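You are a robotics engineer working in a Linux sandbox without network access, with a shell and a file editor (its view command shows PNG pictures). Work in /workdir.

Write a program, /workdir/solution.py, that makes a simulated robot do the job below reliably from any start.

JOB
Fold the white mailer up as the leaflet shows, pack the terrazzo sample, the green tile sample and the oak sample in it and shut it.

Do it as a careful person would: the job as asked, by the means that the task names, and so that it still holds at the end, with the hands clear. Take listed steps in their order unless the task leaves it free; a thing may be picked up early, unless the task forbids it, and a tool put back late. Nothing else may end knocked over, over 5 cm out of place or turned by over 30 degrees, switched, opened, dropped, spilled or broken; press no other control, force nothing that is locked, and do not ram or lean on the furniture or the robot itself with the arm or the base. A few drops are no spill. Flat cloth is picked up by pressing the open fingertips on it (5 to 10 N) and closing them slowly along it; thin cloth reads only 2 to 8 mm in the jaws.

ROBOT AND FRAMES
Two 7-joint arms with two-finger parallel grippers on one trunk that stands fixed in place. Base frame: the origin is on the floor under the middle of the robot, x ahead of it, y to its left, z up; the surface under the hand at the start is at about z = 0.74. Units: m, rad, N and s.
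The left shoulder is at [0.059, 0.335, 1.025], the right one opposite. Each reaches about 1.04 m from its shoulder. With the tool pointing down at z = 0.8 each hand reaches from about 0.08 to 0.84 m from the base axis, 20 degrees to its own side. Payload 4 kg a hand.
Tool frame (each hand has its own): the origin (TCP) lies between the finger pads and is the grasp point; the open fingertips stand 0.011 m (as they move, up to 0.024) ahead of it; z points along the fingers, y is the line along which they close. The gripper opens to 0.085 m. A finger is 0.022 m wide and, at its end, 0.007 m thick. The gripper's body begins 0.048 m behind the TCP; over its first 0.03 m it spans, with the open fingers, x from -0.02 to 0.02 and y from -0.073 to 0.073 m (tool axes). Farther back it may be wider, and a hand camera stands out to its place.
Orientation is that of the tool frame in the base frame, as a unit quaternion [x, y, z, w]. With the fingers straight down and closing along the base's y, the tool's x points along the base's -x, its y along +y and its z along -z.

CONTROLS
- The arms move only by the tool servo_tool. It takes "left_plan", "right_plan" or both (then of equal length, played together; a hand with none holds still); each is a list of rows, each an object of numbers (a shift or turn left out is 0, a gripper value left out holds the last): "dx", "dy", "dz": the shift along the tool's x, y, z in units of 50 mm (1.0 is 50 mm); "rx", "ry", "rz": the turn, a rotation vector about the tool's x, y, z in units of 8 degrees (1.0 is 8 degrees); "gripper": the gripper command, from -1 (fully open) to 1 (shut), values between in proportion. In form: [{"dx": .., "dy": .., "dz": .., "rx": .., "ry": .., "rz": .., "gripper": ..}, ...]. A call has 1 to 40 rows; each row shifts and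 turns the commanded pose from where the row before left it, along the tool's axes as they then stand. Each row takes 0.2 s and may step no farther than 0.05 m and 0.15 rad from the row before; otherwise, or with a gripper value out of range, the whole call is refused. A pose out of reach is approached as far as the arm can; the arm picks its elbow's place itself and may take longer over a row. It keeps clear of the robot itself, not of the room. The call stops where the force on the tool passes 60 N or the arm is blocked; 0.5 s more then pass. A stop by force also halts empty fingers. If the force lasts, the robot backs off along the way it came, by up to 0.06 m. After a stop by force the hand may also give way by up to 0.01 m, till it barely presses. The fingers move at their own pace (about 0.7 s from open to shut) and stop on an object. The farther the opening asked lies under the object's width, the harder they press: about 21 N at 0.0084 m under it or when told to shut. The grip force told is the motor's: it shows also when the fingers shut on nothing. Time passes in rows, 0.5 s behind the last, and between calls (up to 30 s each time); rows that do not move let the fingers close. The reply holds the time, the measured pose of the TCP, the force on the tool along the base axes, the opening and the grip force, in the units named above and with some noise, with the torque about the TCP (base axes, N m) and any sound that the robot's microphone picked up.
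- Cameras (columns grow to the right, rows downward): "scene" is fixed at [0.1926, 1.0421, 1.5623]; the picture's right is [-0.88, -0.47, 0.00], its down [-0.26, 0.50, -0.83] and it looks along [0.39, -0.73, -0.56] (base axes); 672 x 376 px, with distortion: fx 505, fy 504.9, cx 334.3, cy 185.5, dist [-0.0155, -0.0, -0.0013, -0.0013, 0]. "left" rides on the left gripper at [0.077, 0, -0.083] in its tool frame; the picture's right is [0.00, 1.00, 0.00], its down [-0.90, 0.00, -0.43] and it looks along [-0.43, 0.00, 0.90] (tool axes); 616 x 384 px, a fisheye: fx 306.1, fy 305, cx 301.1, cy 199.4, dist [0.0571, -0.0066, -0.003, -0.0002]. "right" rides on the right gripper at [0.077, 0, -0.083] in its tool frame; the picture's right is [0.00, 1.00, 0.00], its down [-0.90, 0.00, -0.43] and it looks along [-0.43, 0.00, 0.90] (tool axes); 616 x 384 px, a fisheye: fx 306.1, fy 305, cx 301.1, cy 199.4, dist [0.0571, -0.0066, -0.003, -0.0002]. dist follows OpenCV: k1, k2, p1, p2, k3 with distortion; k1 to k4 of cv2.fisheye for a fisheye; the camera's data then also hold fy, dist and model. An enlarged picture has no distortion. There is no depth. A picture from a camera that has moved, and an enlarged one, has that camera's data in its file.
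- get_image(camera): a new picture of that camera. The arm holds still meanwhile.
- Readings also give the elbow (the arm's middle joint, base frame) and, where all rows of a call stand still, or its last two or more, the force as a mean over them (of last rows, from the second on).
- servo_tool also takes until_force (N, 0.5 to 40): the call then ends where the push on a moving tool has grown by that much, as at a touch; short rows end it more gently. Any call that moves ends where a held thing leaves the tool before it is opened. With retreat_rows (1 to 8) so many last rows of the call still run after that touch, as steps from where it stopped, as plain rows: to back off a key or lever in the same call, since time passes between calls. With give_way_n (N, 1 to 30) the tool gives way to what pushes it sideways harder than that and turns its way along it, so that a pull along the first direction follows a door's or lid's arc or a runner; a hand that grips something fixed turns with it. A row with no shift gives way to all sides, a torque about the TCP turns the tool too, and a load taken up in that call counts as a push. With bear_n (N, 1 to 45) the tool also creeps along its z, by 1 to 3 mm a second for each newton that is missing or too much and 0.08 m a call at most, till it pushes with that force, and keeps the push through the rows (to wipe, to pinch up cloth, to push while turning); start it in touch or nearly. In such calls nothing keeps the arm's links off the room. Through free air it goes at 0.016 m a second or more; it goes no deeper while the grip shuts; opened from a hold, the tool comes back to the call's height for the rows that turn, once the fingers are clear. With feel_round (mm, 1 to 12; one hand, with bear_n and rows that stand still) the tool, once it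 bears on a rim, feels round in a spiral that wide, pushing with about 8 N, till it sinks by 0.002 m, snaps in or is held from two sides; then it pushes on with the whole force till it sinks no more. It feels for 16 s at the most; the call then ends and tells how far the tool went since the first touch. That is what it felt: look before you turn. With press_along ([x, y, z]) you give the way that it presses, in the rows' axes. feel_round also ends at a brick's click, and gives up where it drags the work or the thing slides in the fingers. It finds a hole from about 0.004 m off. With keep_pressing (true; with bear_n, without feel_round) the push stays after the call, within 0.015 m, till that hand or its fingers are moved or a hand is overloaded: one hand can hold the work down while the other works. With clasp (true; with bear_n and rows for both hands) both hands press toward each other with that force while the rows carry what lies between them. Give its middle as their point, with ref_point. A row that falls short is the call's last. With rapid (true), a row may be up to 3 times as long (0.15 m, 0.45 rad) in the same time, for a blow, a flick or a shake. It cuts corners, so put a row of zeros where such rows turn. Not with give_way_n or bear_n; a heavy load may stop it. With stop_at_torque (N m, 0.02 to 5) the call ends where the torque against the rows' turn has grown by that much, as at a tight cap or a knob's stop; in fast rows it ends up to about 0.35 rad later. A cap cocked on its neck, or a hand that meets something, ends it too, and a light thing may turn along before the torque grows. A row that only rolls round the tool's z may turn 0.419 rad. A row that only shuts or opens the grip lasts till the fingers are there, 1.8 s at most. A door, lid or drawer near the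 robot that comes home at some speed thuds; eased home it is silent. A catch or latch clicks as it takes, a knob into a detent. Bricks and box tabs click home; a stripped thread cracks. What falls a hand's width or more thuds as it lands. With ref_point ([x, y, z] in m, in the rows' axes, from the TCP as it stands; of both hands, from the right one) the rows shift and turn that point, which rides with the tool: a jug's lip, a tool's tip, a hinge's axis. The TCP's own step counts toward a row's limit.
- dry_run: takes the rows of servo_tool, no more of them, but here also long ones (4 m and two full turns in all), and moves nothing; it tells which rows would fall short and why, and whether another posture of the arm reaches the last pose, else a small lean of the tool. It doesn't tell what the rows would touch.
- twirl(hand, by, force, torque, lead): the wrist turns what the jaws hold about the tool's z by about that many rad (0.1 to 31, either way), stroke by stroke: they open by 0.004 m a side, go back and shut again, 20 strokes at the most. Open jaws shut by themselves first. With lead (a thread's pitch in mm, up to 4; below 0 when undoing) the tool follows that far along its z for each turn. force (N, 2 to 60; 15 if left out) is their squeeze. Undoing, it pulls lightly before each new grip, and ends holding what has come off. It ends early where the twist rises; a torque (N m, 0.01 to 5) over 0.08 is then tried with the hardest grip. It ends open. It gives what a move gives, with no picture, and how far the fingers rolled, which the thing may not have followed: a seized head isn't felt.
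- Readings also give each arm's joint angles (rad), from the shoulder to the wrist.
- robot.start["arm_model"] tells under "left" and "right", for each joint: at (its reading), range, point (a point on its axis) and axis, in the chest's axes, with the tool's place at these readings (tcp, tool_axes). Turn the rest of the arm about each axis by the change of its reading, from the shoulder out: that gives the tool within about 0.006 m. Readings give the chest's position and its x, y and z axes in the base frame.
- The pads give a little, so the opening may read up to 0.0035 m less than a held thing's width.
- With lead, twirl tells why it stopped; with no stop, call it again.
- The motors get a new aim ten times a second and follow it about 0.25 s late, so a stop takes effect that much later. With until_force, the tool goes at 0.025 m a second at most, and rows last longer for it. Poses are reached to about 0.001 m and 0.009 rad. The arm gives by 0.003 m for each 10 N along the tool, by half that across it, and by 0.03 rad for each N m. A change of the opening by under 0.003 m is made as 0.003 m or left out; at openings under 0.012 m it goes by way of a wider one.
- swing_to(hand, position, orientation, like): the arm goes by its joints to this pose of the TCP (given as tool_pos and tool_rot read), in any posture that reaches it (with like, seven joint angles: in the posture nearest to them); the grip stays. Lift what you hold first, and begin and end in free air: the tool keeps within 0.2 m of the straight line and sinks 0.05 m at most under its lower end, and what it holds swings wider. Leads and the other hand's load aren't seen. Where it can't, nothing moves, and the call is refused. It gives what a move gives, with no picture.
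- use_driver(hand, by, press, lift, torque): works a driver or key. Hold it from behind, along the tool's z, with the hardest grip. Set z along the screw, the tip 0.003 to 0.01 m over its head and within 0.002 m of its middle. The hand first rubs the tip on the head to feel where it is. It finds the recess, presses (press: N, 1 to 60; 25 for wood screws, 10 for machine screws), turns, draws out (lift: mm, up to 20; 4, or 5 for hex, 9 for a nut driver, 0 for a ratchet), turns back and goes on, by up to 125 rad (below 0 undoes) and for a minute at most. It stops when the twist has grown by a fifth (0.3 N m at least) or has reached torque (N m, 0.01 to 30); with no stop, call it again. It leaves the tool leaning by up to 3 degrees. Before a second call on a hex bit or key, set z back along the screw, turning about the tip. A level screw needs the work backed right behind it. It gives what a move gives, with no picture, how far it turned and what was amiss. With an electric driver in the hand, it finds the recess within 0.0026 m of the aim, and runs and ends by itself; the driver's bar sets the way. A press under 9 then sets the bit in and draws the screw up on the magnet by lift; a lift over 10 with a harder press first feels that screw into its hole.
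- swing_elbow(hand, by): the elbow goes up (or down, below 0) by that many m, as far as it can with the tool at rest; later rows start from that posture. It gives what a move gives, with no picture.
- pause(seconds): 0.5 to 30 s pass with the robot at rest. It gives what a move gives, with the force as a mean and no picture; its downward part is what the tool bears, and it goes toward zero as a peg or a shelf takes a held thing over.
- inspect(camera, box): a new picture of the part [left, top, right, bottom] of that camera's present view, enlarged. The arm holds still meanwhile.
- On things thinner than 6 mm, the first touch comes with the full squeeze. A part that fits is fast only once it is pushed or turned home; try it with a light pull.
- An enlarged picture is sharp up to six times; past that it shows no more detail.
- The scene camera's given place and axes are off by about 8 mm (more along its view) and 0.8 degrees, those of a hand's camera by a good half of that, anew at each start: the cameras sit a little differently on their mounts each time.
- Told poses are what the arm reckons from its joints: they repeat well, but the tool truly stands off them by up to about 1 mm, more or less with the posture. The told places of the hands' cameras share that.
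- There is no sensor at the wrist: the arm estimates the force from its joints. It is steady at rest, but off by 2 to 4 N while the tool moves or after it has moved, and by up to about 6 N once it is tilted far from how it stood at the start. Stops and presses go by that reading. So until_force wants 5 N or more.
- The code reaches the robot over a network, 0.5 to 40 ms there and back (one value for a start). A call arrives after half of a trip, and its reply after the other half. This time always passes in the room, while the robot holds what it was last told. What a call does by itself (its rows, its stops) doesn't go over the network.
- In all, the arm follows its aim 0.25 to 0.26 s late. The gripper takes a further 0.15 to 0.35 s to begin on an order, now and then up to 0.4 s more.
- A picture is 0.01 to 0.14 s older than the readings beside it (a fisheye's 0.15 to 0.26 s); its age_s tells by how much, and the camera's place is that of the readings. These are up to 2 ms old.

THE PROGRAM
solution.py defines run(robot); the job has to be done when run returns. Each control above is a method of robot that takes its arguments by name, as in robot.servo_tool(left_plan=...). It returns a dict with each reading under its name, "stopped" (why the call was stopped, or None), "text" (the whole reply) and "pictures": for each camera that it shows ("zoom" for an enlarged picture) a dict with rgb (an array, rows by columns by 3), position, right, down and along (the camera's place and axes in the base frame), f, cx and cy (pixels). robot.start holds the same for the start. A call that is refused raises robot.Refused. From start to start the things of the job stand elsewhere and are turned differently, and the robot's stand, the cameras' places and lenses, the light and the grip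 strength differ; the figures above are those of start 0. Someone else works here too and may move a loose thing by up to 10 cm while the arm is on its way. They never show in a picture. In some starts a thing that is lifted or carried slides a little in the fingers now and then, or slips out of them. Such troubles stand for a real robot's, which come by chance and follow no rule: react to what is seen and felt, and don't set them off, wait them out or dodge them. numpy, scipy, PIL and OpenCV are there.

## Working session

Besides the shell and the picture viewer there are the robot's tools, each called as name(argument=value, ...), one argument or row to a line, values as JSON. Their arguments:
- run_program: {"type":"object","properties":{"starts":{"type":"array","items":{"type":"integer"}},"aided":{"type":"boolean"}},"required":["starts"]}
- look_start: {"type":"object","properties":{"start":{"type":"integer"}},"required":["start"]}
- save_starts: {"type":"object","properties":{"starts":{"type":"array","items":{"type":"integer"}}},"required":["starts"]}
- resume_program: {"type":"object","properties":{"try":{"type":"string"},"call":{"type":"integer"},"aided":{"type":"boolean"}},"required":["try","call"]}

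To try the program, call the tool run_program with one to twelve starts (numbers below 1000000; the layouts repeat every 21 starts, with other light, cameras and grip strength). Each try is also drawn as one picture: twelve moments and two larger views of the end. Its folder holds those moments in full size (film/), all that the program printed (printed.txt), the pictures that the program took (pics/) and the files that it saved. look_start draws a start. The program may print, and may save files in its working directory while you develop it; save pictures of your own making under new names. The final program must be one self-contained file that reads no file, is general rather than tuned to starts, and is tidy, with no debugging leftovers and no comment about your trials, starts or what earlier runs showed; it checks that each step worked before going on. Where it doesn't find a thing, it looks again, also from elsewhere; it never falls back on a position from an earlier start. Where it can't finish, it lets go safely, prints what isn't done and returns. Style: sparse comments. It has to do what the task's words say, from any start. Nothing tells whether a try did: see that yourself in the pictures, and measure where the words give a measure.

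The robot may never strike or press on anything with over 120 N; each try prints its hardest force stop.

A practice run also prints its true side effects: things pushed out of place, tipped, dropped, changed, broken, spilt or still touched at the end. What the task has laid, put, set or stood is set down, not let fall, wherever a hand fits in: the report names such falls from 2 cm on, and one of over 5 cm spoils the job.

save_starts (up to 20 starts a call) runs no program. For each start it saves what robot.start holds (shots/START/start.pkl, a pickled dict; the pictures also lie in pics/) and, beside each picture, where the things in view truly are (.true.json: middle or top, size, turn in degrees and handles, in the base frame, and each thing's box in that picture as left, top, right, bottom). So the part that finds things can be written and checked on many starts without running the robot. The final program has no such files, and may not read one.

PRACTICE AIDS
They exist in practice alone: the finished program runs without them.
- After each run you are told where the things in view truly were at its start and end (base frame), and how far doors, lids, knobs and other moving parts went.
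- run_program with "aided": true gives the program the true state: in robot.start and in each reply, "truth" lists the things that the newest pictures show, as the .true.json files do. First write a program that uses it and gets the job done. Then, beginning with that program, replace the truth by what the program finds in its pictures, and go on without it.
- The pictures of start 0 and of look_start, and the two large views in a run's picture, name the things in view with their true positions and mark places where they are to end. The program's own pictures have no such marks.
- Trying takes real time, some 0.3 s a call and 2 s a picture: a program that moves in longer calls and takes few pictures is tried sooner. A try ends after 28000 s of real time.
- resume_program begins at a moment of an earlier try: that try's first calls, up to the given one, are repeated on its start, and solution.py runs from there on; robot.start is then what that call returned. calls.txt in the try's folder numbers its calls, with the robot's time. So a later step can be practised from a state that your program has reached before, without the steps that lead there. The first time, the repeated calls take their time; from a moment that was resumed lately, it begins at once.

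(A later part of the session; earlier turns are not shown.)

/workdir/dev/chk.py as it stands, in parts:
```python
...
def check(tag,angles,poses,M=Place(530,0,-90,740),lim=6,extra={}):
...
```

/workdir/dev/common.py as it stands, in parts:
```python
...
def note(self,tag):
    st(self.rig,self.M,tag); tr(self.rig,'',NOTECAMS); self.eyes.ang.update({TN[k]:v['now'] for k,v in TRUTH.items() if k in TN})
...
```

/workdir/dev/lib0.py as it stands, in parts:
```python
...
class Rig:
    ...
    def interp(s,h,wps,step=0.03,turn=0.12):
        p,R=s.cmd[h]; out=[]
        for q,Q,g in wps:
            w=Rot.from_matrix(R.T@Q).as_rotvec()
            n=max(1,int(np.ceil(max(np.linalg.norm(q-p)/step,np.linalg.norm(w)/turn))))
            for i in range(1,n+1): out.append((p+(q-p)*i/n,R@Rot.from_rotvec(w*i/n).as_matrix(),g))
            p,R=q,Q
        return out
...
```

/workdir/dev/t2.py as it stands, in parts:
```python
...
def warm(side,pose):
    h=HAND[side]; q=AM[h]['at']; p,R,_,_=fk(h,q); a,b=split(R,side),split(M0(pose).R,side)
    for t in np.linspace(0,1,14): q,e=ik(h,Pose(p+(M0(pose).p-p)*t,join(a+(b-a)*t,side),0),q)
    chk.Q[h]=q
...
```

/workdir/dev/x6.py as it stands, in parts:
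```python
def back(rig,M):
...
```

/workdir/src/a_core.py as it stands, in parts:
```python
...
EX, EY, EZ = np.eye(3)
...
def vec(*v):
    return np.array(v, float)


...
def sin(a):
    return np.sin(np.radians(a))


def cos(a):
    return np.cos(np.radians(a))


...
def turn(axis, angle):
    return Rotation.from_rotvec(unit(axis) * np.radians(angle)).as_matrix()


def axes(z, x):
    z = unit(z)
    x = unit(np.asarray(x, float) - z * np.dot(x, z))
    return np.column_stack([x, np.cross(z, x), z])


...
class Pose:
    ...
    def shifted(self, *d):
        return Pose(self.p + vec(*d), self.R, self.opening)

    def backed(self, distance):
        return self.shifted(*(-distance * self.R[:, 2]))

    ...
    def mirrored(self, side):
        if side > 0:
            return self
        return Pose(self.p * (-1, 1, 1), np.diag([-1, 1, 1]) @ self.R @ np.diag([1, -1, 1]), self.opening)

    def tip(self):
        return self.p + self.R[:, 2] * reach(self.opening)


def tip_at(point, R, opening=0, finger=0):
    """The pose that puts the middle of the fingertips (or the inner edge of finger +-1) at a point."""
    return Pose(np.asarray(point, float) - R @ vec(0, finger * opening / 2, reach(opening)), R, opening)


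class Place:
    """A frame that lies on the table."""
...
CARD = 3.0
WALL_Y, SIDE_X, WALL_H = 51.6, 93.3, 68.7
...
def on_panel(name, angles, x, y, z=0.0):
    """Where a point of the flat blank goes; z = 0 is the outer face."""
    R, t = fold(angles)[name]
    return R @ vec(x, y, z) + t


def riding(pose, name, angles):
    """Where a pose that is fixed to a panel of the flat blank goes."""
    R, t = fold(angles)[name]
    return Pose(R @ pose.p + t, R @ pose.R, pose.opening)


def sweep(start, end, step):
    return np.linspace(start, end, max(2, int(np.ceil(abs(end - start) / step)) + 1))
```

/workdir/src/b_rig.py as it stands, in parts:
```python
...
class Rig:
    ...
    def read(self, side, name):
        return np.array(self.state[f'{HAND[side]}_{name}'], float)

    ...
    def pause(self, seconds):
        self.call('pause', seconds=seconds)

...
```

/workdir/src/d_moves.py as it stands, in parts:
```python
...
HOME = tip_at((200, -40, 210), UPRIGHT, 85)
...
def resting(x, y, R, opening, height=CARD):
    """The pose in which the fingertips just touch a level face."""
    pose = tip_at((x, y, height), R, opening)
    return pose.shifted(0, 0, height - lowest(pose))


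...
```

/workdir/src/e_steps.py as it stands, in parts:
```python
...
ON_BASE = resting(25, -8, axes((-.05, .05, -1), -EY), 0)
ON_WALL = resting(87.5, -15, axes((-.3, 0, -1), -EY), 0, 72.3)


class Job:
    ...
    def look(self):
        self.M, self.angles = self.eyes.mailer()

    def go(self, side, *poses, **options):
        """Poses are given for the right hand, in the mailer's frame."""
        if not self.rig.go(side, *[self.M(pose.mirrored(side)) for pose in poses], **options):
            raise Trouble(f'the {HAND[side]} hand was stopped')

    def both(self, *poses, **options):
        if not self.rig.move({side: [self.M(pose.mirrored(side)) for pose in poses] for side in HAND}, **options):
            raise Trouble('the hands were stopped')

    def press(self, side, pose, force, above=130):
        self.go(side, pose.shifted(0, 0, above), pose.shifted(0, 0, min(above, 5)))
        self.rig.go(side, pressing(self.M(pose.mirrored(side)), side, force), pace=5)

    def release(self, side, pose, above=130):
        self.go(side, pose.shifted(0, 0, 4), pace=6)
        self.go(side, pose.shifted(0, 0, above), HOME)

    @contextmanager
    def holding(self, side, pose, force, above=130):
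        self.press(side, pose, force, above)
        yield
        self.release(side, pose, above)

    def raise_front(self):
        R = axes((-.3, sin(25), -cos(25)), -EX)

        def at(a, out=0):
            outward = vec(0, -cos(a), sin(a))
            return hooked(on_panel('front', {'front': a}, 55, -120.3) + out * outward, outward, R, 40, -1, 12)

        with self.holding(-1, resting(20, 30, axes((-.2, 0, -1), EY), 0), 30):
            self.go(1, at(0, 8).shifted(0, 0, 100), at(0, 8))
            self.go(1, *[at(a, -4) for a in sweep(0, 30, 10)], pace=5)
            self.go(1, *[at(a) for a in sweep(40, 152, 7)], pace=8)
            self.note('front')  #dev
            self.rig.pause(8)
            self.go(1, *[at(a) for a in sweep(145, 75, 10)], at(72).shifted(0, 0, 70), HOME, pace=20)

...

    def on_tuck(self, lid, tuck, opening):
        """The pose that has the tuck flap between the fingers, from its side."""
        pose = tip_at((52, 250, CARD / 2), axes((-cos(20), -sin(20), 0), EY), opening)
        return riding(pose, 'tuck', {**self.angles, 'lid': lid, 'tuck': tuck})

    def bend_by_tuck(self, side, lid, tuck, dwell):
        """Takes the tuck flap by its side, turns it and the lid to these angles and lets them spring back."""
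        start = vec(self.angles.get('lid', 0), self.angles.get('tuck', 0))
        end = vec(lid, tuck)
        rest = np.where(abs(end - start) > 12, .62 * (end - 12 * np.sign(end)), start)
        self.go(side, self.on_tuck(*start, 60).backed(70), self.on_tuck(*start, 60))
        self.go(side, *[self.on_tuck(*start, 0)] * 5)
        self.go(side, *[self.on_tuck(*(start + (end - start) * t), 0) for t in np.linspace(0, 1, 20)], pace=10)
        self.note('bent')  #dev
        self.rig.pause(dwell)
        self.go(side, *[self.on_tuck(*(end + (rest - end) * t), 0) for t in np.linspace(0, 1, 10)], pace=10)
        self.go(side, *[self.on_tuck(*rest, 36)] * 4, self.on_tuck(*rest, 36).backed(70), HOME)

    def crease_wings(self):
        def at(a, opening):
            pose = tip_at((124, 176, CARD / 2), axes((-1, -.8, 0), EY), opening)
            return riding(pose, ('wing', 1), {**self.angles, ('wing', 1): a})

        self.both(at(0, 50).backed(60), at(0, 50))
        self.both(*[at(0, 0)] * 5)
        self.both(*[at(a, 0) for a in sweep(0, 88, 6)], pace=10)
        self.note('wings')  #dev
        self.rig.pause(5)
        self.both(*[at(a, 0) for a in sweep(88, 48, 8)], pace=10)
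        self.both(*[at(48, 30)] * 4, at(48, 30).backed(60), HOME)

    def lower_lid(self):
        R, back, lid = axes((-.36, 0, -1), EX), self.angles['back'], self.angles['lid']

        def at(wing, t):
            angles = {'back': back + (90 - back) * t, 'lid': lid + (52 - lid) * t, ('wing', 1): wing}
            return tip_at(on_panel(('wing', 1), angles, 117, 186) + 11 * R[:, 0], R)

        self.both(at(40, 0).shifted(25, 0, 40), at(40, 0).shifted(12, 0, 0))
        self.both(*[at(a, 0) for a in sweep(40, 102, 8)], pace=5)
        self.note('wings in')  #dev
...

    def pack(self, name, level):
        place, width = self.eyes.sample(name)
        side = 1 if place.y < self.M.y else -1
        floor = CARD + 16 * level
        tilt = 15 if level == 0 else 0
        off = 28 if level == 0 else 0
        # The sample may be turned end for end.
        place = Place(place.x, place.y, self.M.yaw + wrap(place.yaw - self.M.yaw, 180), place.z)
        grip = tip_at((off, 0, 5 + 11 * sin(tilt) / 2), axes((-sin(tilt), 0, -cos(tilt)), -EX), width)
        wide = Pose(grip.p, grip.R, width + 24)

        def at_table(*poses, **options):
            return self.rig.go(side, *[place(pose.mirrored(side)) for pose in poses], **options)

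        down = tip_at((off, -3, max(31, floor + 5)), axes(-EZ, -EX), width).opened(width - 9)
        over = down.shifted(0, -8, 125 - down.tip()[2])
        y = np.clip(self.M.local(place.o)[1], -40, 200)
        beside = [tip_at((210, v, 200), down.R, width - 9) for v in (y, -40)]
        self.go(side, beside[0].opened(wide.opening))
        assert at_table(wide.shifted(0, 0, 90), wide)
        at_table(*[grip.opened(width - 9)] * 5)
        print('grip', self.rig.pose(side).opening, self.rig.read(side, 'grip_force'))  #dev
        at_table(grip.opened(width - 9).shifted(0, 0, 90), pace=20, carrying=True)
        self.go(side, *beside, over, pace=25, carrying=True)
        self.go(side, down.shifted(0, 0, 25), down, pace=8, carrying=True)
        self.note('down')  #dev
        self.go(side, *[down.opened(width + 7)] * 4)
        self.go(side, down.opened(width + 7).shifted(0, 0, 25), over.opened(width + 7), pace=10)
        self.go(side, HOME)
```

resume_program(
  try="runs/036_start8",
  call=365,
  aided=true,
)

```text
start 8: the program crashed; ended at 626 s after 63 calls; force stops 0; side effects: none; picture: runs/037_start8/film.png
truly, at the start (base frame, m): white mailer middle [0.545, 0.001, 0.741], turned -82.0 degrees; terrazzo sample middle [0.824, -0.17, 0.748], turned 51.0 degrees; white mailer inside top [0.549, 0.001, 0.743], turned -82.0 degrees; green tile sample middle [0.622, -0.301, 0.748], turned 170.0 degrees; oak sample middle [0.793, 0.312, 0.748], turned 171.0 degrees; white mailer right inner wall middle [0.575, -0.2, 0.741], turned to -0.0 degrees (shut 90.0, open 0.0); white mailer right wall top middle [0.569, -0.163, 0.741], turned to -0.0 degrees (shut 90.0, open 0.0); white mailer right front ear middle [0.478, -0.123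, 0.741], turned to -0.0 degrees (shut 90.0, open 0.0); white mailer right outer wall middle [0.564, -0.126, 0.741], turned to -0.0 degrees (shut 90.0, open 0.0); white mailer left front ear middle [0.445, 0.1, 0.741], turned to -0.0 degrees (shut 90.0, open 0.0); white mailer left inner wall middle [0.516, 0.201, 0.741], turned to -0.0 degrees (shut 90.0, open 0.0); white mailer left wall top middle [0.521, 0.165, 0.741], turned to -0.0 degrees (shut 90.0, open 0.0); white mailer left outer wall middle [0.526, 0.127, 0.741], turned to -0.0 degrees (shut 90.0, open 0.0); white mailer right back ear middle [0.645, -0.098, 0.741], turned to 0.0 degrees (shut 90.0, open 0.0); white mailer front wall middle [0.46, -0.012, 0.741], turned to -0.0 degrees (shut 90.0, open 0.0); white mailer left back ear middle [0.612, 0.124, 0.741], turned to 0.0 degrees (shut 90.0, open 0.0)
truly, at the end (base frame, m): white mailer middle [0.532, 0.003, 0.741], turned -85.0 degrees; terrazzo sample middle [0.519, 0.0, 0.751], turned 94.0 degrees; green tile sample middle [0.518, 0.001, 0.767], turned 96.0 degrees; oak sample middle [0.521, 0.0, 0.783], turned 95.0 degrees; white mailer right lid wing middle [0.57, -0.09, 0.859], turned to 54.7 degrees (shut 90.0, open 0.0); white mailer tuck flap middle [0.554, 0.005, 0.925], turned to 58.6 degrees (shut 90.0, open 0.0); white mailer right wall top middle [0.54, -0.086, 0.81], turned to 93.8 degrees (shut 90.0, open 0.0); white mailer lid middle [0.582, 0.008, 0.86], turned to 1.7 degrees (shut 90.0, open 0.0); white mailer right outer wall middle [0.541, -0.09, 0.776], turned to 89.6 degrees (shut 90.0, open 0.0); white mailer right inner wall middle [0.54, -0.083, 0.776], turned to 85.6 degrees (shut 90.0, open 0.0); white mailer left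 wall top middle [0.524, 0.093, 0.81], turned to 93.2 degrees (shut 90.0, open 0.0); white mailer back wall middle [0.583, 0.008, 0.776], turned to 90.0 degrees (shut 90.0, open 0.0); white mailer front wall middle [0.481, -0.001, 0.776], turned to 89.5 degrees (shut 90.0, open 0.0); white mailer left outer wall middle [0.524, 0.097, 0.776], turned to 89.6 degrees (shut 90.0, open 0.0); white mailer left inner wall middle [0.524, 0.089, 0.777], turned to 86.2 degrees (shut 90.0, open 0.0)
truly, parts that move: white mailer right inner wall turns from 90 (shut) to 0 (open) degrees: -0 at the start, -0 to 96.8 on the way, 85.6 at the end; white mailer right wall top turns from 90 (shut) to 0 (open) degrees: -0 at the start, -0 to 94.2 on the way, 93.8 at the end; white mailer right front ear turns from 90 (shut) to 0 (open) degrees: -0 at the start, -0 to 90 on the way, 89.5 at the end; white mailer right outer wall turns from 90 (shut) to 0 (open) degrees: -0 at the start, -0 to 90.4 on the way, 89.6 at the end; white mailer left front ear turns from 90 (shut) to 0 (open) degrees: -0 at the start, -0 to 90 on the way, 89.5 at the end; white mailer left inner wall turns from 90 (shut) to 0 (open) degrees: -0 at the start, -0 to 86.2 on the way, 86.2 at the end; white mailer left wall top turns from 90 (shut) to 0 (open) degrees: -0 at the start, -0 to 93.5 on the way, 93.2 at the end; white mailer left outer wall turns from 90 (shut) to 0 (open) degrees: -0 at the start, -0 to 90.3 on the way, 89.6 at the end
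Traceback (most recent call last):
  File "solution.py", line 669, in run
    J.shut(); J.look(); rig.pause(20); J.look()
    ~~~~~~^^
  File "solution.py", line 540, in shut
    self.go(1, at(lid, tuck).backed(70), at(lid, tuck).backed(10))
    ~~~~~~~^^^^^^^^^^^^^^^^^^^^^^^^^^^^^^^^^^^^^^^^^^^^^^^^^^^^^^^
  File "solution.py", line 323, in go
    raise Trouble(f'the {HAND[side]} hand was stopped')
<run_path>.Trouble: the right hand was stopped
```

```bash
cd /workdir; dev/l
```

```text
#368 look T: back=89 beL=89 innerL=86 outerL=90 topL=93 lid=-20 beR=89 innerR=85 wingR=1 outerR=90 topR=94 [0.509, -0.001, 0.741] -84.0 0
#376 526s down | r [200.1 -39.6 210.3] o85 F[-1.   0.2 -0.5] j67 [ 81 128] | l [-1.4 -4.6 41.3] o52 F[ 0.9 -2.7  3.9] j67 [36 36]
#379  T: back=89 front=89 beL=89 feL=90 innerL=86 outerL=90 topL=93 lid=-20 beR=89 innerR=85 outerR=90 topR=94 [0.509, -0.001, 0.741] -84.0 0
#384 look T: back=89 front=89 beL=89 feL=90 innerL=86 outerL=90 topL=93 lid=-20 beR=90 innerR=85 wingR=1 outerR=90 topR=94 [0.509, -0.001, 0.741] -84.0 0
{'terrazzo': ([0.505, -0.003, 0.751], 95.0, 0), 'green': ([0.504, -0.002, 0.767], 96.0, 0), 'oak': ([0.505, -0.003, 0.783], 96.0, 0)}
#389 546s bent | r [ 50.7  60.2 165.2] o3 F[-2.  -0.9 -3.2] j67 [ 23 152] | l [-88.6 -16.5  72. ] o0 F[-0.4 -2.1 14.6] j67 [ 41 115]
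#392  T: back=89 front=89 beL=90 feL=90 innerL=86 outerL=90 topL=93 lid=-19 beR=89 wingR=1 topR=94 tuck=106 [0.51, -0.001, 0.741] -84.0 0
#400 look T: back=90 front=89 beL=90 feL=90 innerL=86 outerL=90 topL=93 lid=-19 beR=90 innerR=85 wingR=1 outerR=90 topR=94 tuck=59 [0.51, -0.001, 0.741] -84.0 0
#403 576s wings | r [ 84.2  31.3 138.1] o3 F[-1.9  0.8  0. ] j67 [ 11 -25] | l [-83.9  29.2 139.1] o3 F[ 1.9 -3.5  4.4] j67 [21 -9]
#406  T: back=90 front=89 innerL=86 wingL=88 outerL=90 topL=93 lid=-20 beR=90 innerR=85 wingR=86 outerR=90 topR=94 tuck=59 [0.508, 0.001, 0.741] -84.0 0
#412 look T: back=90 front=90 beL=90 feL=90 innerL=86 wingL=49 outerL=90 topL=93 lid=-19 beR=90 feR=90 innerR=85 wingR=46 outerR=90 topR=94 tuck=59 [0.508, 0.001, 0.741] -85.0 0
#414 602s wings in | r [ 87.9  42.1 140.9] o0 F[ 1.9  0.9 -2.3] j67 [ 56 -92] | l [-88.5  40.3 141.4] o0 F[-1.2 -3.9  4. ] j67 [ 50 -95]
#417  T: back=90 front=90 beL=90 feL=90 innerL=86 wingL=98 outerL=90 topL=93 lid=-18 beR=90 feR=90 innerR=85 wingR=102 outerR=90 topR=94 tuck=59 [0.508, 0.001, 0.741] -85.0 0
#418 606s lowered | r [ 88.2 -21.3  81.3] o0 F[ 0.  -2.   3.1] j67 [ 41 -86] | l [-88.  -22.8  81. ] o0 F[-2.  -4.8  7.5] j67 [ 34 -90]
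#421  T: back=89 front=90 feL=90 innerL=86 wingL=72 outerL=90 topL=93 lid=17 feR=90 innerR=86 wingR=79 outerR=90 topR=94 tuck=59 [0.532, 0.003, 0.741] -85.0 0
#427 look T: back=90 front=90 innerL=86 wingL=54 outerL=90 topL=93 lid=2 innerR=86 wingR=55 outerR=90 topR=94 tuck=59 [0.532, 0.003, 0.741] -85.0 0
   !! call 428 servo_tool None ['right hand out of reach, approached as far as the arm can: row 17 (row 17: joint 6 at its end (1 is at the shoulder); short by 0.008 m and 0.14 rad)']
```

```bash
cd /workdir
python3 - <<'P'
s=open('src/e_steps.py').read()
i=s.index('    def on_tuck('); j=s.index('    def pack(')
new='''    def on_tuck(self, lid, tuck, opening):
        """The pose that has the tuck flap between the fingers, from its side."""
        pose = tip_at((56, 258, CARD / 2), axes(-EX, -EY), opening)
        return riding(pose, 'tuck', {**self.angles, 'lid': lid, 'tuck': tuck})

    def bend_by_tuck(self, side, lid, tuck, dwell):
        """Takes the tuck flap by its side, turns it and the lid to these angles and lets them spring back."""
        start = vec(self.angles['lid'], self.angles['tuck'])
        end = vec(lid, tuck)
        rest = np.where(abs(end - start) > 12, .62 * (end - 12 * np.sign(end)), start)
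        self.go(side, self.on_tuck(*start, 60).backed(70), self.on_tuck(*start, 60))
        self.go(side, *[self.on_tuck(*start, 0)] * 5)
        self.go(side, *[self.on_tuck(*(start + (end - start) * t), 0) for t in np.linspace(0, 1, 20)], pace=10)
        self.note('bent')  #dev
        self.rig.pause(dwell)
        self.go(side, *[self.on_tuck(*(end + (rest - end) * t), 0) for t in np.linspace(0, 1, 10)], pace=10)
        self.go(side, *[self.on_tuck(*rest, 30)] * 4, self.on_tuck(*rest, 30).backed(70), HOME)

    def on_wing(self, lid, wing, opening):
        pose = tip_at((117, 183, CARD / 2), axes((-sin(8), -cos(8), 0), -EX), opening)
        return riding(pose, ('wing', 1), {'back': self.angles['back'], 'lid': lid, ('wing', 1): wing})

    def fold_wings(self):
        """Folds both wings in and carries the lid forward by them, till the side walls hold them."""
        at, lid = self.on_wing, self.angles['lid']
        self.both(at(lid, 0, 40).backed(70), at(lid, 0, 40))
        self.both(*[at(lid, 0, 0)] * 5)
        self.note('pinched')  #dev
        self.both(*[at(np.interp(a, [0, 94], [lid, 0]), a, 0) for a in sweep(0, 94, 6)], pace=10)
        self.note('wings')  #dev
        self.both(*[at(a, np.interp(a, [20, 40], [94, 91]), 0) for a in sweep(0, 46, 3)], pace=10)
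        self.note('lowered')  #dev
        self.rig.pause(8)
        self.both(*[at(a, 91, 0) for a in sweep(46, 38, 3)], *[at(38, 90, 16)] * 4)
        self.both(at(38, 90, 16).backed(40), pace=10)
        self.both(at(38, 90, 16).backed(40).shifted(60, 0, 50), HOME)

    def on_corner(self, lid, tuck, clear):
        """One finger lies on the tuck flap, the other is clear of the lid by that many degrees."""
        angles = {'back': 90, 'lid': lid, 'tuck': tuck}
        p = on_panel('tuck', angles, 15, 260)
        q = min((on_panel('lid', angles, 15, y) for y in range(130, 220)), key=lambda q: abs(np.linalg.norm(q - p) - 46))
        R = turn(EX, clear) @ axes(np.cross(q - p, EX), EX)
        return tip_at(p, R, 46, -np.sign(R[1, 1]))

    def shut(self):
        at = self.on_corner
        lid, tuck = self.angles['back'] + self.angles['lid'] - 90, self.angles['tuck']
        self.go(1, at(lid, tuck, 12).backed(70), at(lid, tuck, 12).backed(10))
        self.go(1, *[at(lid + (46 - lid) * t, tuck + (118 - tuck) * t, 12 - 12 * t ** 3) for t in np.linspace(0, 1, 16)], pace=4)
        self.note('squeezed')  #dev
        self.go(1, *[at(a, 118, 0) for a in sweep(46, 61, 3)], pace=4)
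        self.note('entered')  #dev
        last = at(61, 118, 0)
        finger = np.sign(last.R[1, 1])
        u = np.linalg.norm((last.tip() + finger * 23 * last.R[:, 1] - vec(0, WALL_Y, 70.2))[1:])

        def on_lid(a, lean, opening):
            R = axes((0, sin(lean), -cos(lean)), EX)
            return tip_at(on_panel('lid', {'back': 90, 'lid': a}, 15, 120.3 + u), R, opening, finger)

        lean = np.degrees(np.arcsin(last.R[1, 2]))
        self.go(1, *[on_lid(61, lean * (1 - t), 46 + 24 * t) for t in np.linspace(0, 1, 8)], pace=4)
        self.go(1, *[on_lid(a, 0, 70) for a in sweep(61, 94, 3)], pace=4)
        self.note('pressed')  #dev
        self.rig.pause(10)
        self.go(1, on_lid(90, 0, 70).shifted(0, 0, 30), pace=5)
        self.go(1, HOME)

'''
s=s[:i]+new+s[j:]
s=s.replace("ON_WALL = resting(87.5, -15, axes((-.3, 0, -1), -EY), 0, 72.3)","ON_WALL = resting(87.5, -15, axes((-.3, 0, -1), -EY), 0, 72.3)\nBY_LID = resting(95, -15, axes((-.45, 0, -1), -EY), 0, 70)")
open('src/e_steps.py','w').write(s)
P
cd dev; cat > t5.py <<'P'
from t2 import *
import t2
for X in (450,510):
  M=Place(X,0,-90,740); t2.M0=M
  base={'front':89,'back':90}
  for s in (1,-1):
    base.update({('front ear',s):90,('back ear',s):90,('outer',s):90,('top',s):90,('inner',s):90})
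  J=Job.__new__(Job); J.angles=base
  for la,w,o in ((-19,0,40),(-10,47,3),(0,94,3),(20,94,3),(46,91,3),(38,90,16)):
    A={**base,'lid':la,('wing',1):w,('wing',-1):w}; P=J.on_wing(la,w,o)
    if w==0: warm(1,P); warm(-1,P.mirrored(-1))
    check('l%d w%d'%(la,w),A,{1:P,-1:P.mirrored(-1)},M)
  H=BY_LID.mirrored(-1); warm(-1,H)
  for la,ta,o,w in ((4,0,60,0),(-45,0,3,0),(35,0,60,88),(35,50,3,88),(35,92,3,88),(35,52,30,88)):
    P=J.on_tuck(la,ta,o)
    if o==60: warm(1,P)
    check('la%d ta%d'%(la,ta),{**base,'lid':la,'tuck':ta,('wing',1):w,('wing',-1):w},{1:P,-1:H},M)
  for la,ta,c in ((35,52,12),(40,85,10),(46,118,0),(61,118,0)):
    P=J.on_corner(la,ta,c)
    if c==12: warm(1,P)
    check('V la%d ta%d %s'%(la,ta,P.R[:,2]*100),{**base,'lid':la,'tuck':ta,('wing',1):88,('wing',-1):88},{1:P,-1:H},M)
P
python3 t5.py
```

```text
l-19 w0 r[j4 66 j6 82 j7 54] l[j4 67 j6 80 j7 60] hands 69 arm 212
l-10 w47 r[j4 89 j6 61 j7 0] pad+1/wingR -0.0 pad-1/wingR 0.0 l[j4 89 j6 59 j7 6] pad+1/wingL 0.0 pad-1/wingL -0.0 hands 67 arm 171
l0 w94 r[j4 99 j6 53 j7 -68] pad+1/wingR -0.0 pad-1/wingR -0.0 l[j4 100 j6 49 j7 -61] pad+1/wingL -0.0 pad-1/wingL -0.0 hands 28 arm 61
l20 w94 r[j4 121 j6 44 j7 -116] pad+1/wingR -0.0 pad-1/wingR -0.0 l[j4 121 j6 37 j7 -113] pad+1/wingL -0.0 pad-1/wingL -0.0 hands 28 arm 61
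l46 w91 r[j4 138 j6 103 j7 -165] pad+1/wingR -0.0 pad-1/wingR -0.0 l[j4 138 j6 100 j7 -166] pad+1/wingL -0.0 pad-1/wingL -0.0 hands 33 arm 69
l38 w90 r[j4 135 j6 84 j7 -153] l[j4 135 j6 71 j7 -156] hands 31 arm 72
la4 ta0 r[j4 106 j6 59 j7 -20] l[j4 115 j6 25 j7 153] pad+1/outerL 1.6 pad+1/topL 1.7 pad-1/outerL 1.6 pad-1/topL 0.7 pad-1/innerL 4.3 hands 131 arm 284
la-45 ta0 r[j4 82 j6 65 j7 -83] pad+1/tuck -0.0 pad-1/tuck -0.0 l[j4 115 j6 25 j7 153] pad+1/outerL 1.6 pad+1/topL 1.7 pad-1/outerL 1.6 pad-1/topL 0.7 pad-1/innerL 4.3 hands 194 arm 339
la35 ta0 r[j4 118 j6 55 j7 24] l[j4 115 j6 25 j7 153] pad+1/outerL 1.6 pad+1/topL 1.7 pad-1/wingL 3.6 pad-1/outerL 1.6 pad-1/topL 0.7 pad-1/innerL 4.3 bk-1/wingL 0.5 knk-1/lid 0.3 knk-1/tuck -1.0 knk-1/wingL 1.8 hands 131 arm 285
la35 ta50 r[j4 119 j6 45 j7 73] pad+1/tuck 0.0 pad-1/tuck -0.0 l[j4 115 j6 25 j7 153] pad+1/outerL 1.6 pad+1/topL 1.7 pad-1/wingL 3.6 pad-1/outerL 1.6 pad-1/topL 0.7 pad-1/innerL 4.3 bk-1/wingL 0.5 knk-1/lid 0.3 knk-1/tuck 3.8 knk-1/wingL 1.8 hands 132 arm 313
la35 ta92 r[j4 116 j6 38 j7 107] pad+1/tuck -0.0 bk+1/wingR 1.8 pad-1/tuck -0.0 l[j4 115 j6 25 j7 153] pad+1/outerL 1.6 pad+1/topL 1.7 pad-1/wingL 3.6 pad-1/outerL 1.6 pad-1/topL 0.7 pad-1/innerL 4.3 bk-1/wingL 0.5 knk-1/lid 0.3 knk-1/tuck 4.1 knk-1/wingL 1.8 hands 136 arm 325
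la35 ta52 r[j4 119 j6 45 j7 75] l[j4 115 j6 25 j7 153] pad+1/outerL 1.6 pad+1/topL 1.7 pad-1/wingL 3.6 pad-1/outerL 1.6 pad-1/topL 0.7 pad-1/innerL 4.3 bk-1/wingL 0.5 knk-1/lid 0.3 knk-1/tuck 3.9 knk-1/wingL 1.8 hands 130 arm 306
V la35 ta52 [   0.     2.2 -100. ] r[j4 90 j6 63 j7 -154] pad+1/tuck -0.5 bk+1/tuck 5.5 l[j4 115 j6 25 j7 153] pad+1/outerL 1.6 pad+1/topL 1.7 pad-1/wingL 3.6 pad-1/outerL 1.6 pad-1/topL 0.7 pad-1/innerL 4.3 bk-1/wingL 0.5 knk-1/lid 0.3 knk-1/tuck 3.9 knk-1/wingL 1.8 hands 74 arm 155
V la40 ta85 [  0.   38.9 -92.1] r[j4 111 j6 32 j7 -166] pad+1/tuck 0.0 pad-1/lid 2.8 l[j4 115 j6 25 j7 153] pad+1/outerL 1.6 pad+1/topL 1.7 pad-1/wingL 3.7 pad-1/outerL 1.6 pad-1/topL 0.7 pad-1/innerL 4.3 bk-1/wingL 0.7 knk-1/lid 1.7 knk-1/tuck 5.6 knk-1/wingL 1.8 hands 71 arm 174
V la46 ta118 [  0.   18.2 -98.3] r[j4 100 j6 46 j7 -164] pad+1/tuck 0.0 pad-1/lid 0.0 l[j4 115 j6 25 j7 153] pad+1/outerL 1.6 pad+1/topL 1.7 pad-1/wingL 3.9 pad-1/outerL 1.6 pad-1/topL 0.7 pad-1/innerL 4.3 bk-1/wingL 0.9 knk-1/lid 3.2 knk-1/wingL 3.6 hands 44 arm 159
V la61 ta118 [  0.   43.1 -90.3] r[j4 115 j6 20 j7 -165] pad+1/tuck -0.0 pad-1/lid 0.0 l[j4 115 j6 25 j7 153] pad+1/outerL 1.6 pad+1/topL 1.7 pad-1/wingL 4.5 pad-1/outerL 1.6 pad-1/topL 0.7 pad-1/innerL 4.3 bk-1/wingL 1.5 hands 42 arm 154
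l-19 w0 r[j4 48 j6 92 j7 57] l[j4 48 j6 91 j7 62] hands 69 arm 212
l-10 w47 r[j4 76 j6 68 j7 1] pad+1/wingR -0.0 pad-1/wingR 0.0 l[j4 77 j6 65 j7 8] pad+1/wingL 0.0 pad-1/wingL -0.0 hands 67 arm 171
l0 w94 r[j4 89 j6 57 j7 -63] pad+1/wingR -0.0 pad-1/wingR -0.0 l[j4 89 j6 54 j7 -56] pad+1/wingL -0.0 pad-1/wingL -0.0 hands 28 arm 61
l20 w94 r[j4 113 j6 44 j7 -107] pad+1/wingR -0.0 pad-1/wingR -0.0 l[j4 113 j6 37 j7 -103] pad+1/wingL -0.0 pad-1/wingL -0.0 hands 28 arm 61
l46 w91 r[j4 133 j6 80 j7 -161] pad+1/wingR -0.0 pad-1/wingR -0.0 l[j4 134 j6 75 j7 -163] pad+1/wingL -0.0 pad-1/wingL -0.0 hands 33 arm 69
l38 w90 r[j4 129 j6 66 j7 -147] l[j4 130 j6 60 j7 -149] hands 31 arm 72
la4 ta0 r[j4 94 j6 62 j7 -29] l[j4 103 j6 32 j7 154] pad+1/outerL 1.6 pad+1/topL 1.7 pad-1/outerL 1.6 pad-1/topL 0.7 pad-1/innerL 4.3 hands 131 arm 284
la-45 ta0 r[j4 66 j6 69 j7 -93] pad+1/tuck -0.0 pad-1/tuck -0.0 l[j4 103 j6 32 j7 154] pad+1/outerL 1.6 pad+1/topL 1.7 pad-1/outerL 1.6 pad-1/topL 0.7 pad-1/innerL 4.3 hands 194 arm 339
la35 ta0 r[j4 107 j6 58 j7 14] l[j4 103 j6 32 j7 154] pad+1/outerL 1.6 pad+1/topL 1.7 pad-1/wingL 3.6 pad-1/outerL 1.6 pad-1/topL 0.7 pad-1/innerL 4.3 bk-1/wingL 0.5 knk-1/lid 0.3 knk-1/tuck -1.0 knk-1/wingL 1.8 hands 131 arm 285
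la35 ta50 r[j4 108 j6 49 j7 62] pad+1/tuck 0.0 pad-1/tuck -0.0 l[j4 103 j6 32 j7 154] pad+1/outerL 1.6 pad+1/topL 1.7 pad-1/wingL 3.6 pad-1/outerL 1.6 pad-1/topL 0.7 pad-1/innerL 4.3 bk-1/wingL 0.5 knk-1/lid 0.3 knk-1/tuck 3.8 knk-1/wingL 1.8 hands 132 arm 313
la35 ta92 r[j4 105 j6 43 j7 97] pad+1/tuck -0.0 bk+1/wingR 1.8 pad-1/tuck -0.0 l[j4 103 j6 32 j7 154] pad+1/outerL 1.6 pad+1/topL 1.7 pad-1/wingL 3.6 pad-1/outerL 1.6 pad-1/topL 0.7 pad-1/innerL 4.3 bk-1/wingL 0.5 knk-1/lid 0.3 knk-1/tuck 4.1 knk-1/wingL 1.8 hands 136 arm 325
la35 ta52 r[j4 108 j6 49 j7 64] l[j4 103 j6 32 j7 154] pad+1/outerL 1.6 pad+1/topL 1.7 pad-1/wingL 3.6 pad-1/outerL 1.6 pad-1/topL 0.7 pad-1/innerL 4.3 bk-1/wingL 0.5 knk-1/lid 0.3 knk-1/tuck 3.9 knk-1/wingL 1.8 hands 130 arm 306
V la35 ta52 [   0.     2.2 -100. ] r[j4 80 j6 68 j7 -149] pad+1/tuck -0.5 bk+1/tuck 5.5 l[j4 103 j6 32 j7 154] pad+1/outerL 1.6 pad+1/topL 1.7 pad-1/wingL 3.6 pad-1/outerL 1.6 pad-1/topL 0.7 pad-1/innerL 4.3 bk-1/wingL 0.5 knk-1/lid 0.3 knk-1/tuck 3.9 knk-1/wingL 1.8 hands 74 arm 155
V la40 ta85 [  0.   38.9 -92.1] r[j4 103 j6 36 j7 -165] pad+1/tuck 0.0 pad-1/lid 2.8 l[j4 103 j6 32 j7 154] pad+1/outerL 1.6 pad+1/topL 1.7 pad-1/wingL 3.7 pad-1/outerL 1.6 pad-1/topL 0.7 pad-1/innerL 4.3 bk-1/wingL 0.7 knk-1/lid 1.7 knk-1/tuck 5.6 knk-1/wingL 1.8 hands 71 arm 174
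V la46 ta118 [  0.   18.2 -98.3] r[j4 91 j6 54 j7 -162] pad+1/tuck 0.0 pad-1/lid 0.0 l[j4 103 j6 32 j7 155] pad+1/outerL 1.6 pad+1/topL 1.7 pad-1/wingL 3.9 pad-1/outerL 1.6 pad-1/topL 0.7 pad-1/innerL 4.3 bk-1/wingL 0.9 knk-1/lid 3.2 knk-1/wingL 3.6 hands 44 arm 159
V la61 ta118 [  0.   43.1 -90.3] r[j4 108 j6 23 j7 -165] pad+1/tuck -0.0 pad-1/lid 0.0 l[j4 103 j6 32 j7 155] pad+1/outerL 1.6 pad+1/topL 1.7 pad-1/wingL 4.5 pad-1/outerL 1.6 pad-1/topL 0.7 pad-1/innerL 4.3 bk-1/wingL 1.5 hands 42 arm 154
```

```bash
cd /workdir; python3 - <<'P'
s=open('src/e_steps.py').read()
s=s.replace("BY_LID = resting(95, -15, axes((-.45, 0, -1), -EY), 0, 70)","BACKSTOP = tip_at((40, 64, 45), axes((0, -sin(20), -cos(20)), EY))")
s=s.replace("axes(np.cross(q - p, EX), EX)","axes(np.cross(q - p, EX), -EX)").replace("R = axes((0, sin(lean), -cos(lean)), EX)","R = axes((0, sin(lean), -cos(lean)), -EX)")
s=s.replace('''    def raise_front(self):''','''    @contextmanager
    def backing(self):
        """The left hand stands behind the box."""
        way = [HOME, BACKSTOP.shifted(170, 30, 110), BACKSTOP.shifted(30, 30, 40), BACKSTOP.shifted(0, 12, 0)]
        self.go(-1, *way)
        self.go(-1, BACKSTOP, pace=4)
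        yield
        self.go(-1, *way[::-1])

    def raise_front(self):''')
open('src/e_steps.py','w').write(s)
P
cat > dev/x9.py <<'P'
def run(robot):
    J=Job(robot); rig=J.rig; J.look()
    J.fold_wings(); J.look()
    with J.backing():
        J.bend_by_tuck(1,J.angles['lid'],92,8); J.look()
        J.shut()
    J.look(); rig.pause(20); J.look()
P
dev/b x9.py 384
```

```text
(no output)
```

resume_program(
  try="runs/037_start8",
  call=384,
  aided=true,
)

```text
start 8: the program crashed; ended at 536 s after 4 calls; force stops 0; side effects: none; picture: runs/038_start8/film.png
truly, at the start (base frame, m): white mailer middle [0.545, 0.001, 0.741], turned -82.0 degrees; terrazzo sample middle [0.824, -0.17, 0.748], turned 51.0 degrees; white mailer inside top [0.549, 0.001, 0.743], turned -82.0 degrees; green tile sample middle [0.622, -0.301, 0.748], turned 170.0 degrees; oak sample middle [0.793, 0.312, 0.748], turned 171.0 degrees; white mailer right inner wall middle [0.575, -0.2, 0.741], turned to -0.0 degrees (shut 90.0, open 0.0); white mailer right wall top middle [0.569, -0.163, 0.741], turned to -0.0 degrees (shut 90.0, open 0.0); white mailer right front ear middle [0.478, -0.123, 0.741], turned to -0.0 degrees (shut 90.0, open 0.0); white mailer right outer wall middle [0.564, -0.126, 0.741], turned to -0.0 degrees (shut 90.0, open 0.0); white mailer left front ear middle [0.445, 0.1, 0.741], turned to -0.0 degrees (shut 90.0, open 0.0); white mailer left inner wall middle [0.516, 0.201, 0.741], turned to -0.0 degrees (shut 90.0, open 0.0); white mailer left wall top middle [0.521, 0.165, 0.741], turned to -0.0 degrees (shut 90.0, open 0.0); white mailer left outer wall middle [0.526, 0.127, 0.741], turned to -0.0 degrees (shut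 90.0, open 0.0); white mailer right back ear middle [0.645, -0.098, 0.741], turned to 0.0 degrees (shut 90.0, open 0.0); white mailer front wall middle [0.46, -0.012, 0.741], turned to -0.0 degrees (shut 90.0, open 0.0); white mailer left back ear middle [0.612, 0.124, 0.741], turned to 0.0 degrees (shut 90.0, open 0.0)
truly, at the end (base frame, m): white mailer middle [0.509, -0.001, 0.741], turned -84.0 degrees; terrazzo sample middle [0.505, -0.003, 0.751], turned 95.0 degrees; white mailer inside top [0.513, 0.0, 0.743], turned -84.0 degrees; green tile sample middle [0.504, -0.002, 0.767], turned 96.0 degrees; oak sample middle [0.505, -0.003, 0.783], turned 96.0 degrees; white mailer right lid wing middle [0.59, -0.1, 0.857], turned to 1.3 degrees (shut 90.0, open 0.0); white mailer left lid wing middle [0.568, 0.113, 0.856], turned to 0.0 degrees (shut 90.0, open 0.0); white mailer tuck flap middle [0.609, 0.009, 0.932], turned to -0.2 degrees (shut 90.0, open 0.0); white mailer lid middle [0.58, 0.006, 0.857], turned to -20.1 degrees (shut 90.0, open 0.0); white mailer right wall top middle [0.519, -0.091, 0.81], turned to 94.0 degrees (shut 90.0, open 0.0); white mailer left wall top middle [0.5, 0.089, 0.81], turned to 93.3 degrees (shut 90.0, open 0.0); white mailer right back ear middle [0.548, -0.087, 0.775], turned to 89.5 degrees (shut 90.0, open 0.0); white mailer right outer wall middle [0.519, -0.094, 0.776], turned to 89.6 degrees (shut 90.0, open 0.0); white mailer right inner wall middle [0.518, -0.087, 0.776], turned to 85.3 degrees (shut 90.0, open 0.0); white mailer left outer wall middle [0.5, 0.092, 0.776], turned to 89.6 degrees (shut 90.0, open 0.0); white mailer left inner wall middle [0.5, 0.085, 0.776], turned to 86.1 degrees (shut 90.0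, open 0.0)
truly, parts that move: white mailer right inner wall turns from 90 (shut) to 0 (open) degrees: -0 at the start, -0 to 85.3 on the way, 85.3 at the end; white mailer right wall top turns from 90 (shut) to 0 (open) degrees: -0 at the start, -0 to 94 on the way, 94 at the end; white mailer right front ear turns from 90 (shut) to 0 (open) degrees: -0 at the start, -0 to -0 on the way, -0 at the end; white mailer right outer wall turns from 90 (shut) to 0 (open) degrees: -0 at the start, -0 to 89.6 on the way, 89.6 at the end; white mailer left front ear turns from 90 (shut) to 0 (open) degrees: -0 at the start, -0 to -0 on the way, -0 at the end; white mailer left inner wall turns from 90 (shut) to 0 (open) degrees: -0 at the start, -0 to 86.1 on the way, 86.1 at the end; white mailer left wall top turns from 90 (shut) to 0 (open) degrees: -0 at the start, -0 to 93.3 on the way, 93.3 at the end; white mailer left outer wall turns from 90 (shut) to 0 (open) degrees: -0 at the start, -0 to 89.6 on the way, 89.6 at the end
Traceback (most recent call last):
  File "solution.py", line 654, in run
    J.fold_wings(); J.look()
    ~~~~~~~~~~~~^^
  File "solution.py", line 521, in fold_wings
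    self.both(at(lid, 0, 40).backed(70), at(lid, 0, 40))
    ~~~~~~~~~^^^^^^^^^^^^^^^^^^^^^^^^^^^^^^^^^^^^^^^^^^^
  File "solution.py", line 328, in both
    raise Trouble('the hands were stopped')
<run_path>.Trouble: the hands were stopped
```

```bash
cd /workdir; dev/l
```

```text
#387 look T: back=89 beL=89 innerL=86 outerL=90 topL=93 lid=-20 beR=90 innerR=85 wingR=1 outerR=90 topR=94 [0.509, -0.001, 0.741] -84.0 0
   !! call 388 servo_tool None ['right hand out of reach, approached as far as the arm can: row 12 (row 12: joint 6 at its end (1 is at the shoulder); short by 0.004 m and 0.035 rad)']
```

```bash
cd /workdir; python3 - <<'P'
s=open('src/e_steps.py').read()
s=s.replace("self.both(at(lid, 0, 40).backed(70), at(lid, 0, 40))","self.both(at(lid, 0, 40).shifted(75, 0, 15), at(lid, 0, 40).shifted(40, 0, 5), at(lid, 0, 40))")
open('src/e_steps.py','w').write(s)
P
dev/b x9.py 384
```

```text
(no output)
```

resume_program(
  try="runs/037_start8",
  call=384,
  aided=true,
)

```text
start 8: the program crashed; ended at 670 s after 62 calls; force stops 0; side effects: none; picture: runs/039_start8/film.png
truly, at the start (base frame, m): white mailer middle [0.545, 0.001, 0.741], turned -82.0 degrees; terrazzo sample middle [0.824, -0.17, 0.748], turned 51.0 degrees; white mailer inside top [0.549, 0.001, 0.743], turned -82.0 degrees; green tile sample middle [0.622, -0.301, 0.748], turned 170.0 degrees; oak sample middle [0.793, 0.312, 0.748], turned 171.0 degrees; white mailer right inner wall middle [0.575, -0.2, 0.741], turned to -0.0 degrees (shut 90.0, open 0.0); white mailer right wall top middle [0.569, -0.163, 0.741], turned to -0.0 degrees (shut 90.0, open 0.0); white mailer right front ear middle [0.478, -0.123, 0.741], turned to -0.0 degrees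 (shut 90.0, open 0.0); white mailer right outer wall middle [0.564, -0.126, 0.741], turned to -0.0 degrees (shut 90.0, open 0.0); white mailer left front ear middle [0.445, 0.1, 0.741], turned to -0.0 degrees (shut 90.0, open 0.0); white mailer left inner wall middle [0.516, 0.201, 0.741], turned to -0.0 degrees (shut 90.0, open 0.0); white mailer left wall top middle [0.521, 0.165, 0.741], turned to -0.0 degrees (shut 90.0, open 0.0); white mailer left outer wall middle [0.526, 0.127, 0.741], turned to -0.0 degrees (shut 90.0, open 0.0); white mailer right back ear middle [0.645, -0.098, 0.741], turned to 0.0 degrees (shut 90.0, open 0.0); white mailer front wall middle [0.46, -0.012, 0.741], turned to -0.0 degrees (shut 90.0, open 0.0); white mailer left back ear middle [0.612, 0.124, 0.741], turned to 0.0 degrees (shut 90.0, open 0.0)
truly, at the end (base frame, m): white mailer right wall top middle [0.52, -0.089, 0.81], turned to 93.6 degrees (shut 90.0, open 0.0); white mailer left wall top middle [0.502, 0.09, 0.81], turned to 93.0 degrees (shut 90.0, open 0.0); white mailer right outer wall middle [0.521, -0.093, 0.776], turned to 89.6 degrees (shut 90.0, open 0.0); white mailer right lid wing middle [0.521, -0.081, 0.783], turned to 89.0 degrees (shut 90.0, open 0.0); white mailer left outer wall middle [0.502, 0.094, 0.776], turned to 89.6 degrees (shut 90.0, open 0.0); white mailer left lid wing middle [0.505, 0.083, 0.783], turned to 88.1 degrees (shut 90.0, open 0.0); white mailer right inner wall middle [0.52, -0.086, 0.776], turned to 86.0 degrees (shut 90.0, open 0.0); white mailer left inner wall middle [0.503, 0.087, 0.777], turned to 87.3 degrees (shut 90.0, open 0.0); white mailer lid middle [0.512, 0.0, 0.808], turned to 91.5 degrees (shut 90.0,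 open 0.0); white mailer front wall middle [0.46, -0.005, 0.776], turned to 89.3 degrees (shut 90.0, open 0.0); white mailer tuck flap middle [0.463, -0.004, 0.775], turned to 88.1 degrees (shut 90.0, open 0.0); white mailer back wall middle [0.562, 0.006, 0.776], turned to 91.1 degrees (shut 90.0, open 0.0)
truly, parts that move: white mailer right inner wall turns from 90 (shut) to 0 (open) degrees: -0 at the start, -0 to 86 on the way, 86 at the end; white mailer right wall top turns from 90 (shut) to 0 (open) degrees: -0 at the start, -0 to 94 on the way, 93.6 at the end; white mailer right front ear turns from 90 (shut) to 0 (open) degrees: -0 at the start, -0 to 89.5 on the way, 89.5 at the end; white mailer right outer wall turns from 90 (shut) to 0 (open) degrees: -0 at the start, -0 to 89.6 on the way, 89.6 at the end; white mailer left front ear turns from 90 (shut) to 0 (open) degrees: -0 at the start, -0 to 89.5 on the way, 89.5 at the end; white mailer left inner wall turns from 90 (shut) to 0 (open) degrees: -0 at the start, -0 to 87.3 on the way, 87.3 at the end; white mailer left wall top turns from 90 (shut) to 0 (open) degrees: -0 at the start, -0 to 93.5 on the way, 93 at the end; white mailer left outer wall turns from 90 (shut) to 0 (open) degrees: -0 at the start, -0 to 89.6 on the way, 89.6 at the end
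Traceback (most recent call last):
  File "solution.py", line 658, in run
    J.look(); rig.pause(20); J.look()
                             ~~~~~~^^
  File "solution.py", line 319, in look
    self.M, self.angles = self.eyes.mailer()
                          ~~~~~~~~~~~~~~~~^^
  File "solution.py", line 645, in mailer
    tr(s.rig,'look',('scene','left','right')); s.keep(); M,a=true_state(); s.ang.update(a); return M,dict(s.ang)
                                                             ~~~~~~~~~~^^
  File "solution.py", line 618, in true_state
    T=TRUTH; m=T['white mailer']; P=[(0,0)]; Q=[m['centre'][:2]]
               ~^^^^^^^^^^^^^^^^
KeyError: 'white mailer'
```

```bash
cd /workdir; dev/l
```

```text
#387 look T: back=89 beL=89 innerL=86 outerL=90 topL=93 lid=-20 beR=90 innerR=85 wingR=1 outerR=90 topR=94 [0.509, -0.001, 0.741] -84.0 0
#389 538s pinched | r [117.5  74.8 128.4] o3 F[-0.9 -0.1  0.7] j67 [103  63] | l [-116.3   74.7  128.6] o3 F[ 2.6 -2.8  2.9] j67 [90 55]
#392  T: back=89 front=89 beL=89 innerL=86 outerL=90 topL=93 lid=-20 beR=90 innerR=85 outerR=90 topR=94 [0.509, -0.001, 0.742] -84.0 0
#393 542s wings | r [ 80.   18.3 132.8] o3 F[-0.9  0.8 -0.8] j67 [ 54 -46] | l [-79.5  18.1 132.9] o3 F[ 0.6 -4.4 -0.6] j67 [ 51 -48]
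#396  T: back=91 front=89 innerL=86 wingL=94 outerL=90 topL=93 lid=-2 innerR=85 wingR=93 outerR=90 topR=94 [0.511, 0.0, 0.741] -85.0 0
#397 549s lowered | r [ 80.9 -15.7  90.3] o3 F[-5.3 -0.9  2.1] j67 [-33 -64] | l [-81.5 -16.7  89.7] o3 F[ 0.7 -1.5 -0.2] j67 [  80 -161]
#400  T: back=91 front=90 innerL=86 wingL=91 outerL=90 topL=93 lid=44 innerR=85 wingR=90 outerR=90 topR=94 [0.511, 0.0, 0.742] -85.0 0
#407 look T: back=91 front=90 innerL=86 wingL=84 outerL=90 topL=93 lid=23 innerR=85 wingR=84 outerR=90 topR=94 [0.511, 0.0, 0.741] -85.0 0
#412 590s bent | r [ 56.2 -24.2 144. ] o3 F[-1.9  0.6 -2. ] j67 [61 86] | l [-39.8  64.5  45.4] o0 F[ 2.1 -1.7  1.3] j67 [ 93 -45]
#415  T: back=91 front=90 beL=90 innerL=86 wingL=84 outerL=90 topL=93 lid=25 innerR=85 wingR=84 outerR=90 topR=94 tuck=89 [0.514, 0.001, 0.742] -84.0 0
#421 look T: back=91 front=90 beL=90 innerL=86 wingL=84 outerL=90 topL=93 lid=24 innerR=85 wingR=84 outerR=90 topR=94 tuck=49 [0.511, 0.001, 0.741] -85.0 0
#423 619s squeezed | r [ 14.7 -11.8 109.4] o47 F[-0.1 -2.2  5.5] j67 [46 37] | l [-38.7  65.2  45.6] o0 F[1.8 0.3 0.3] j67 [ 93 -45]
#426  T: back=90 front=90 beL=90 feL=90 innerL=86 wingL=88 outerL=90 topL=94 lid=44 wingR=88 outerR=90 topR=94 tuck=110 [0.511, 0.0, 0.741] -84.0 0
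#427 622s entered | r [ 14.9 -18.2  90.1] o47 F[ 0.3 -2.3  4.4] j67 [23 11] | l [-38.8  65.1  45.5] o0 F[1.8 0.2 0.5] j67 [ 93 -45]
#430  T: back=91 front=90 beL=90 feL=90 innerL=86 wingL=89 outerL=90 topL=94 lid=59 beR=90 feR=90 innerR=86 wingR=89 outerR=90 topR=94 tuck=114 [0.511, 0.0, 0.741] -84.0 0
#432 627s pressed | r [ 15.2 -39.1  70.2] o71 F[-1.1  1.5  3. ] j67 [51 42] | l [-38.7  65.2  45.4] o0 F[ 3.1  0.5 -0.2] j67 [ 93 -45]
#435  T: back=91 front=89 beL=90 feL=90 innerL=87 wingL=88 outerL=90 topL=93 lid=91 beR=90 feR=90 innerR=86 wingR=89 outerR=90 topR=94 tuck=89 [0.511, 0.0, 0.741] -84.0 0
#442 look T: back=91 front=89 beL=90 feL=90 innerL=87 wingL=88 outerL=90 topL=93 lid=92 beR=90 innerR=86 wingR=89 outerR=90 topR=94 tuck=88 [0.511, 0.0, 0.741] -84.0 0
#446 look T: back=91 front=89 innerL=87 wingL=88 outerL=90 topL=93 lid=92 innerR=86 wingR=89 outerR=90 topR=94 tuck=88 None None None
```

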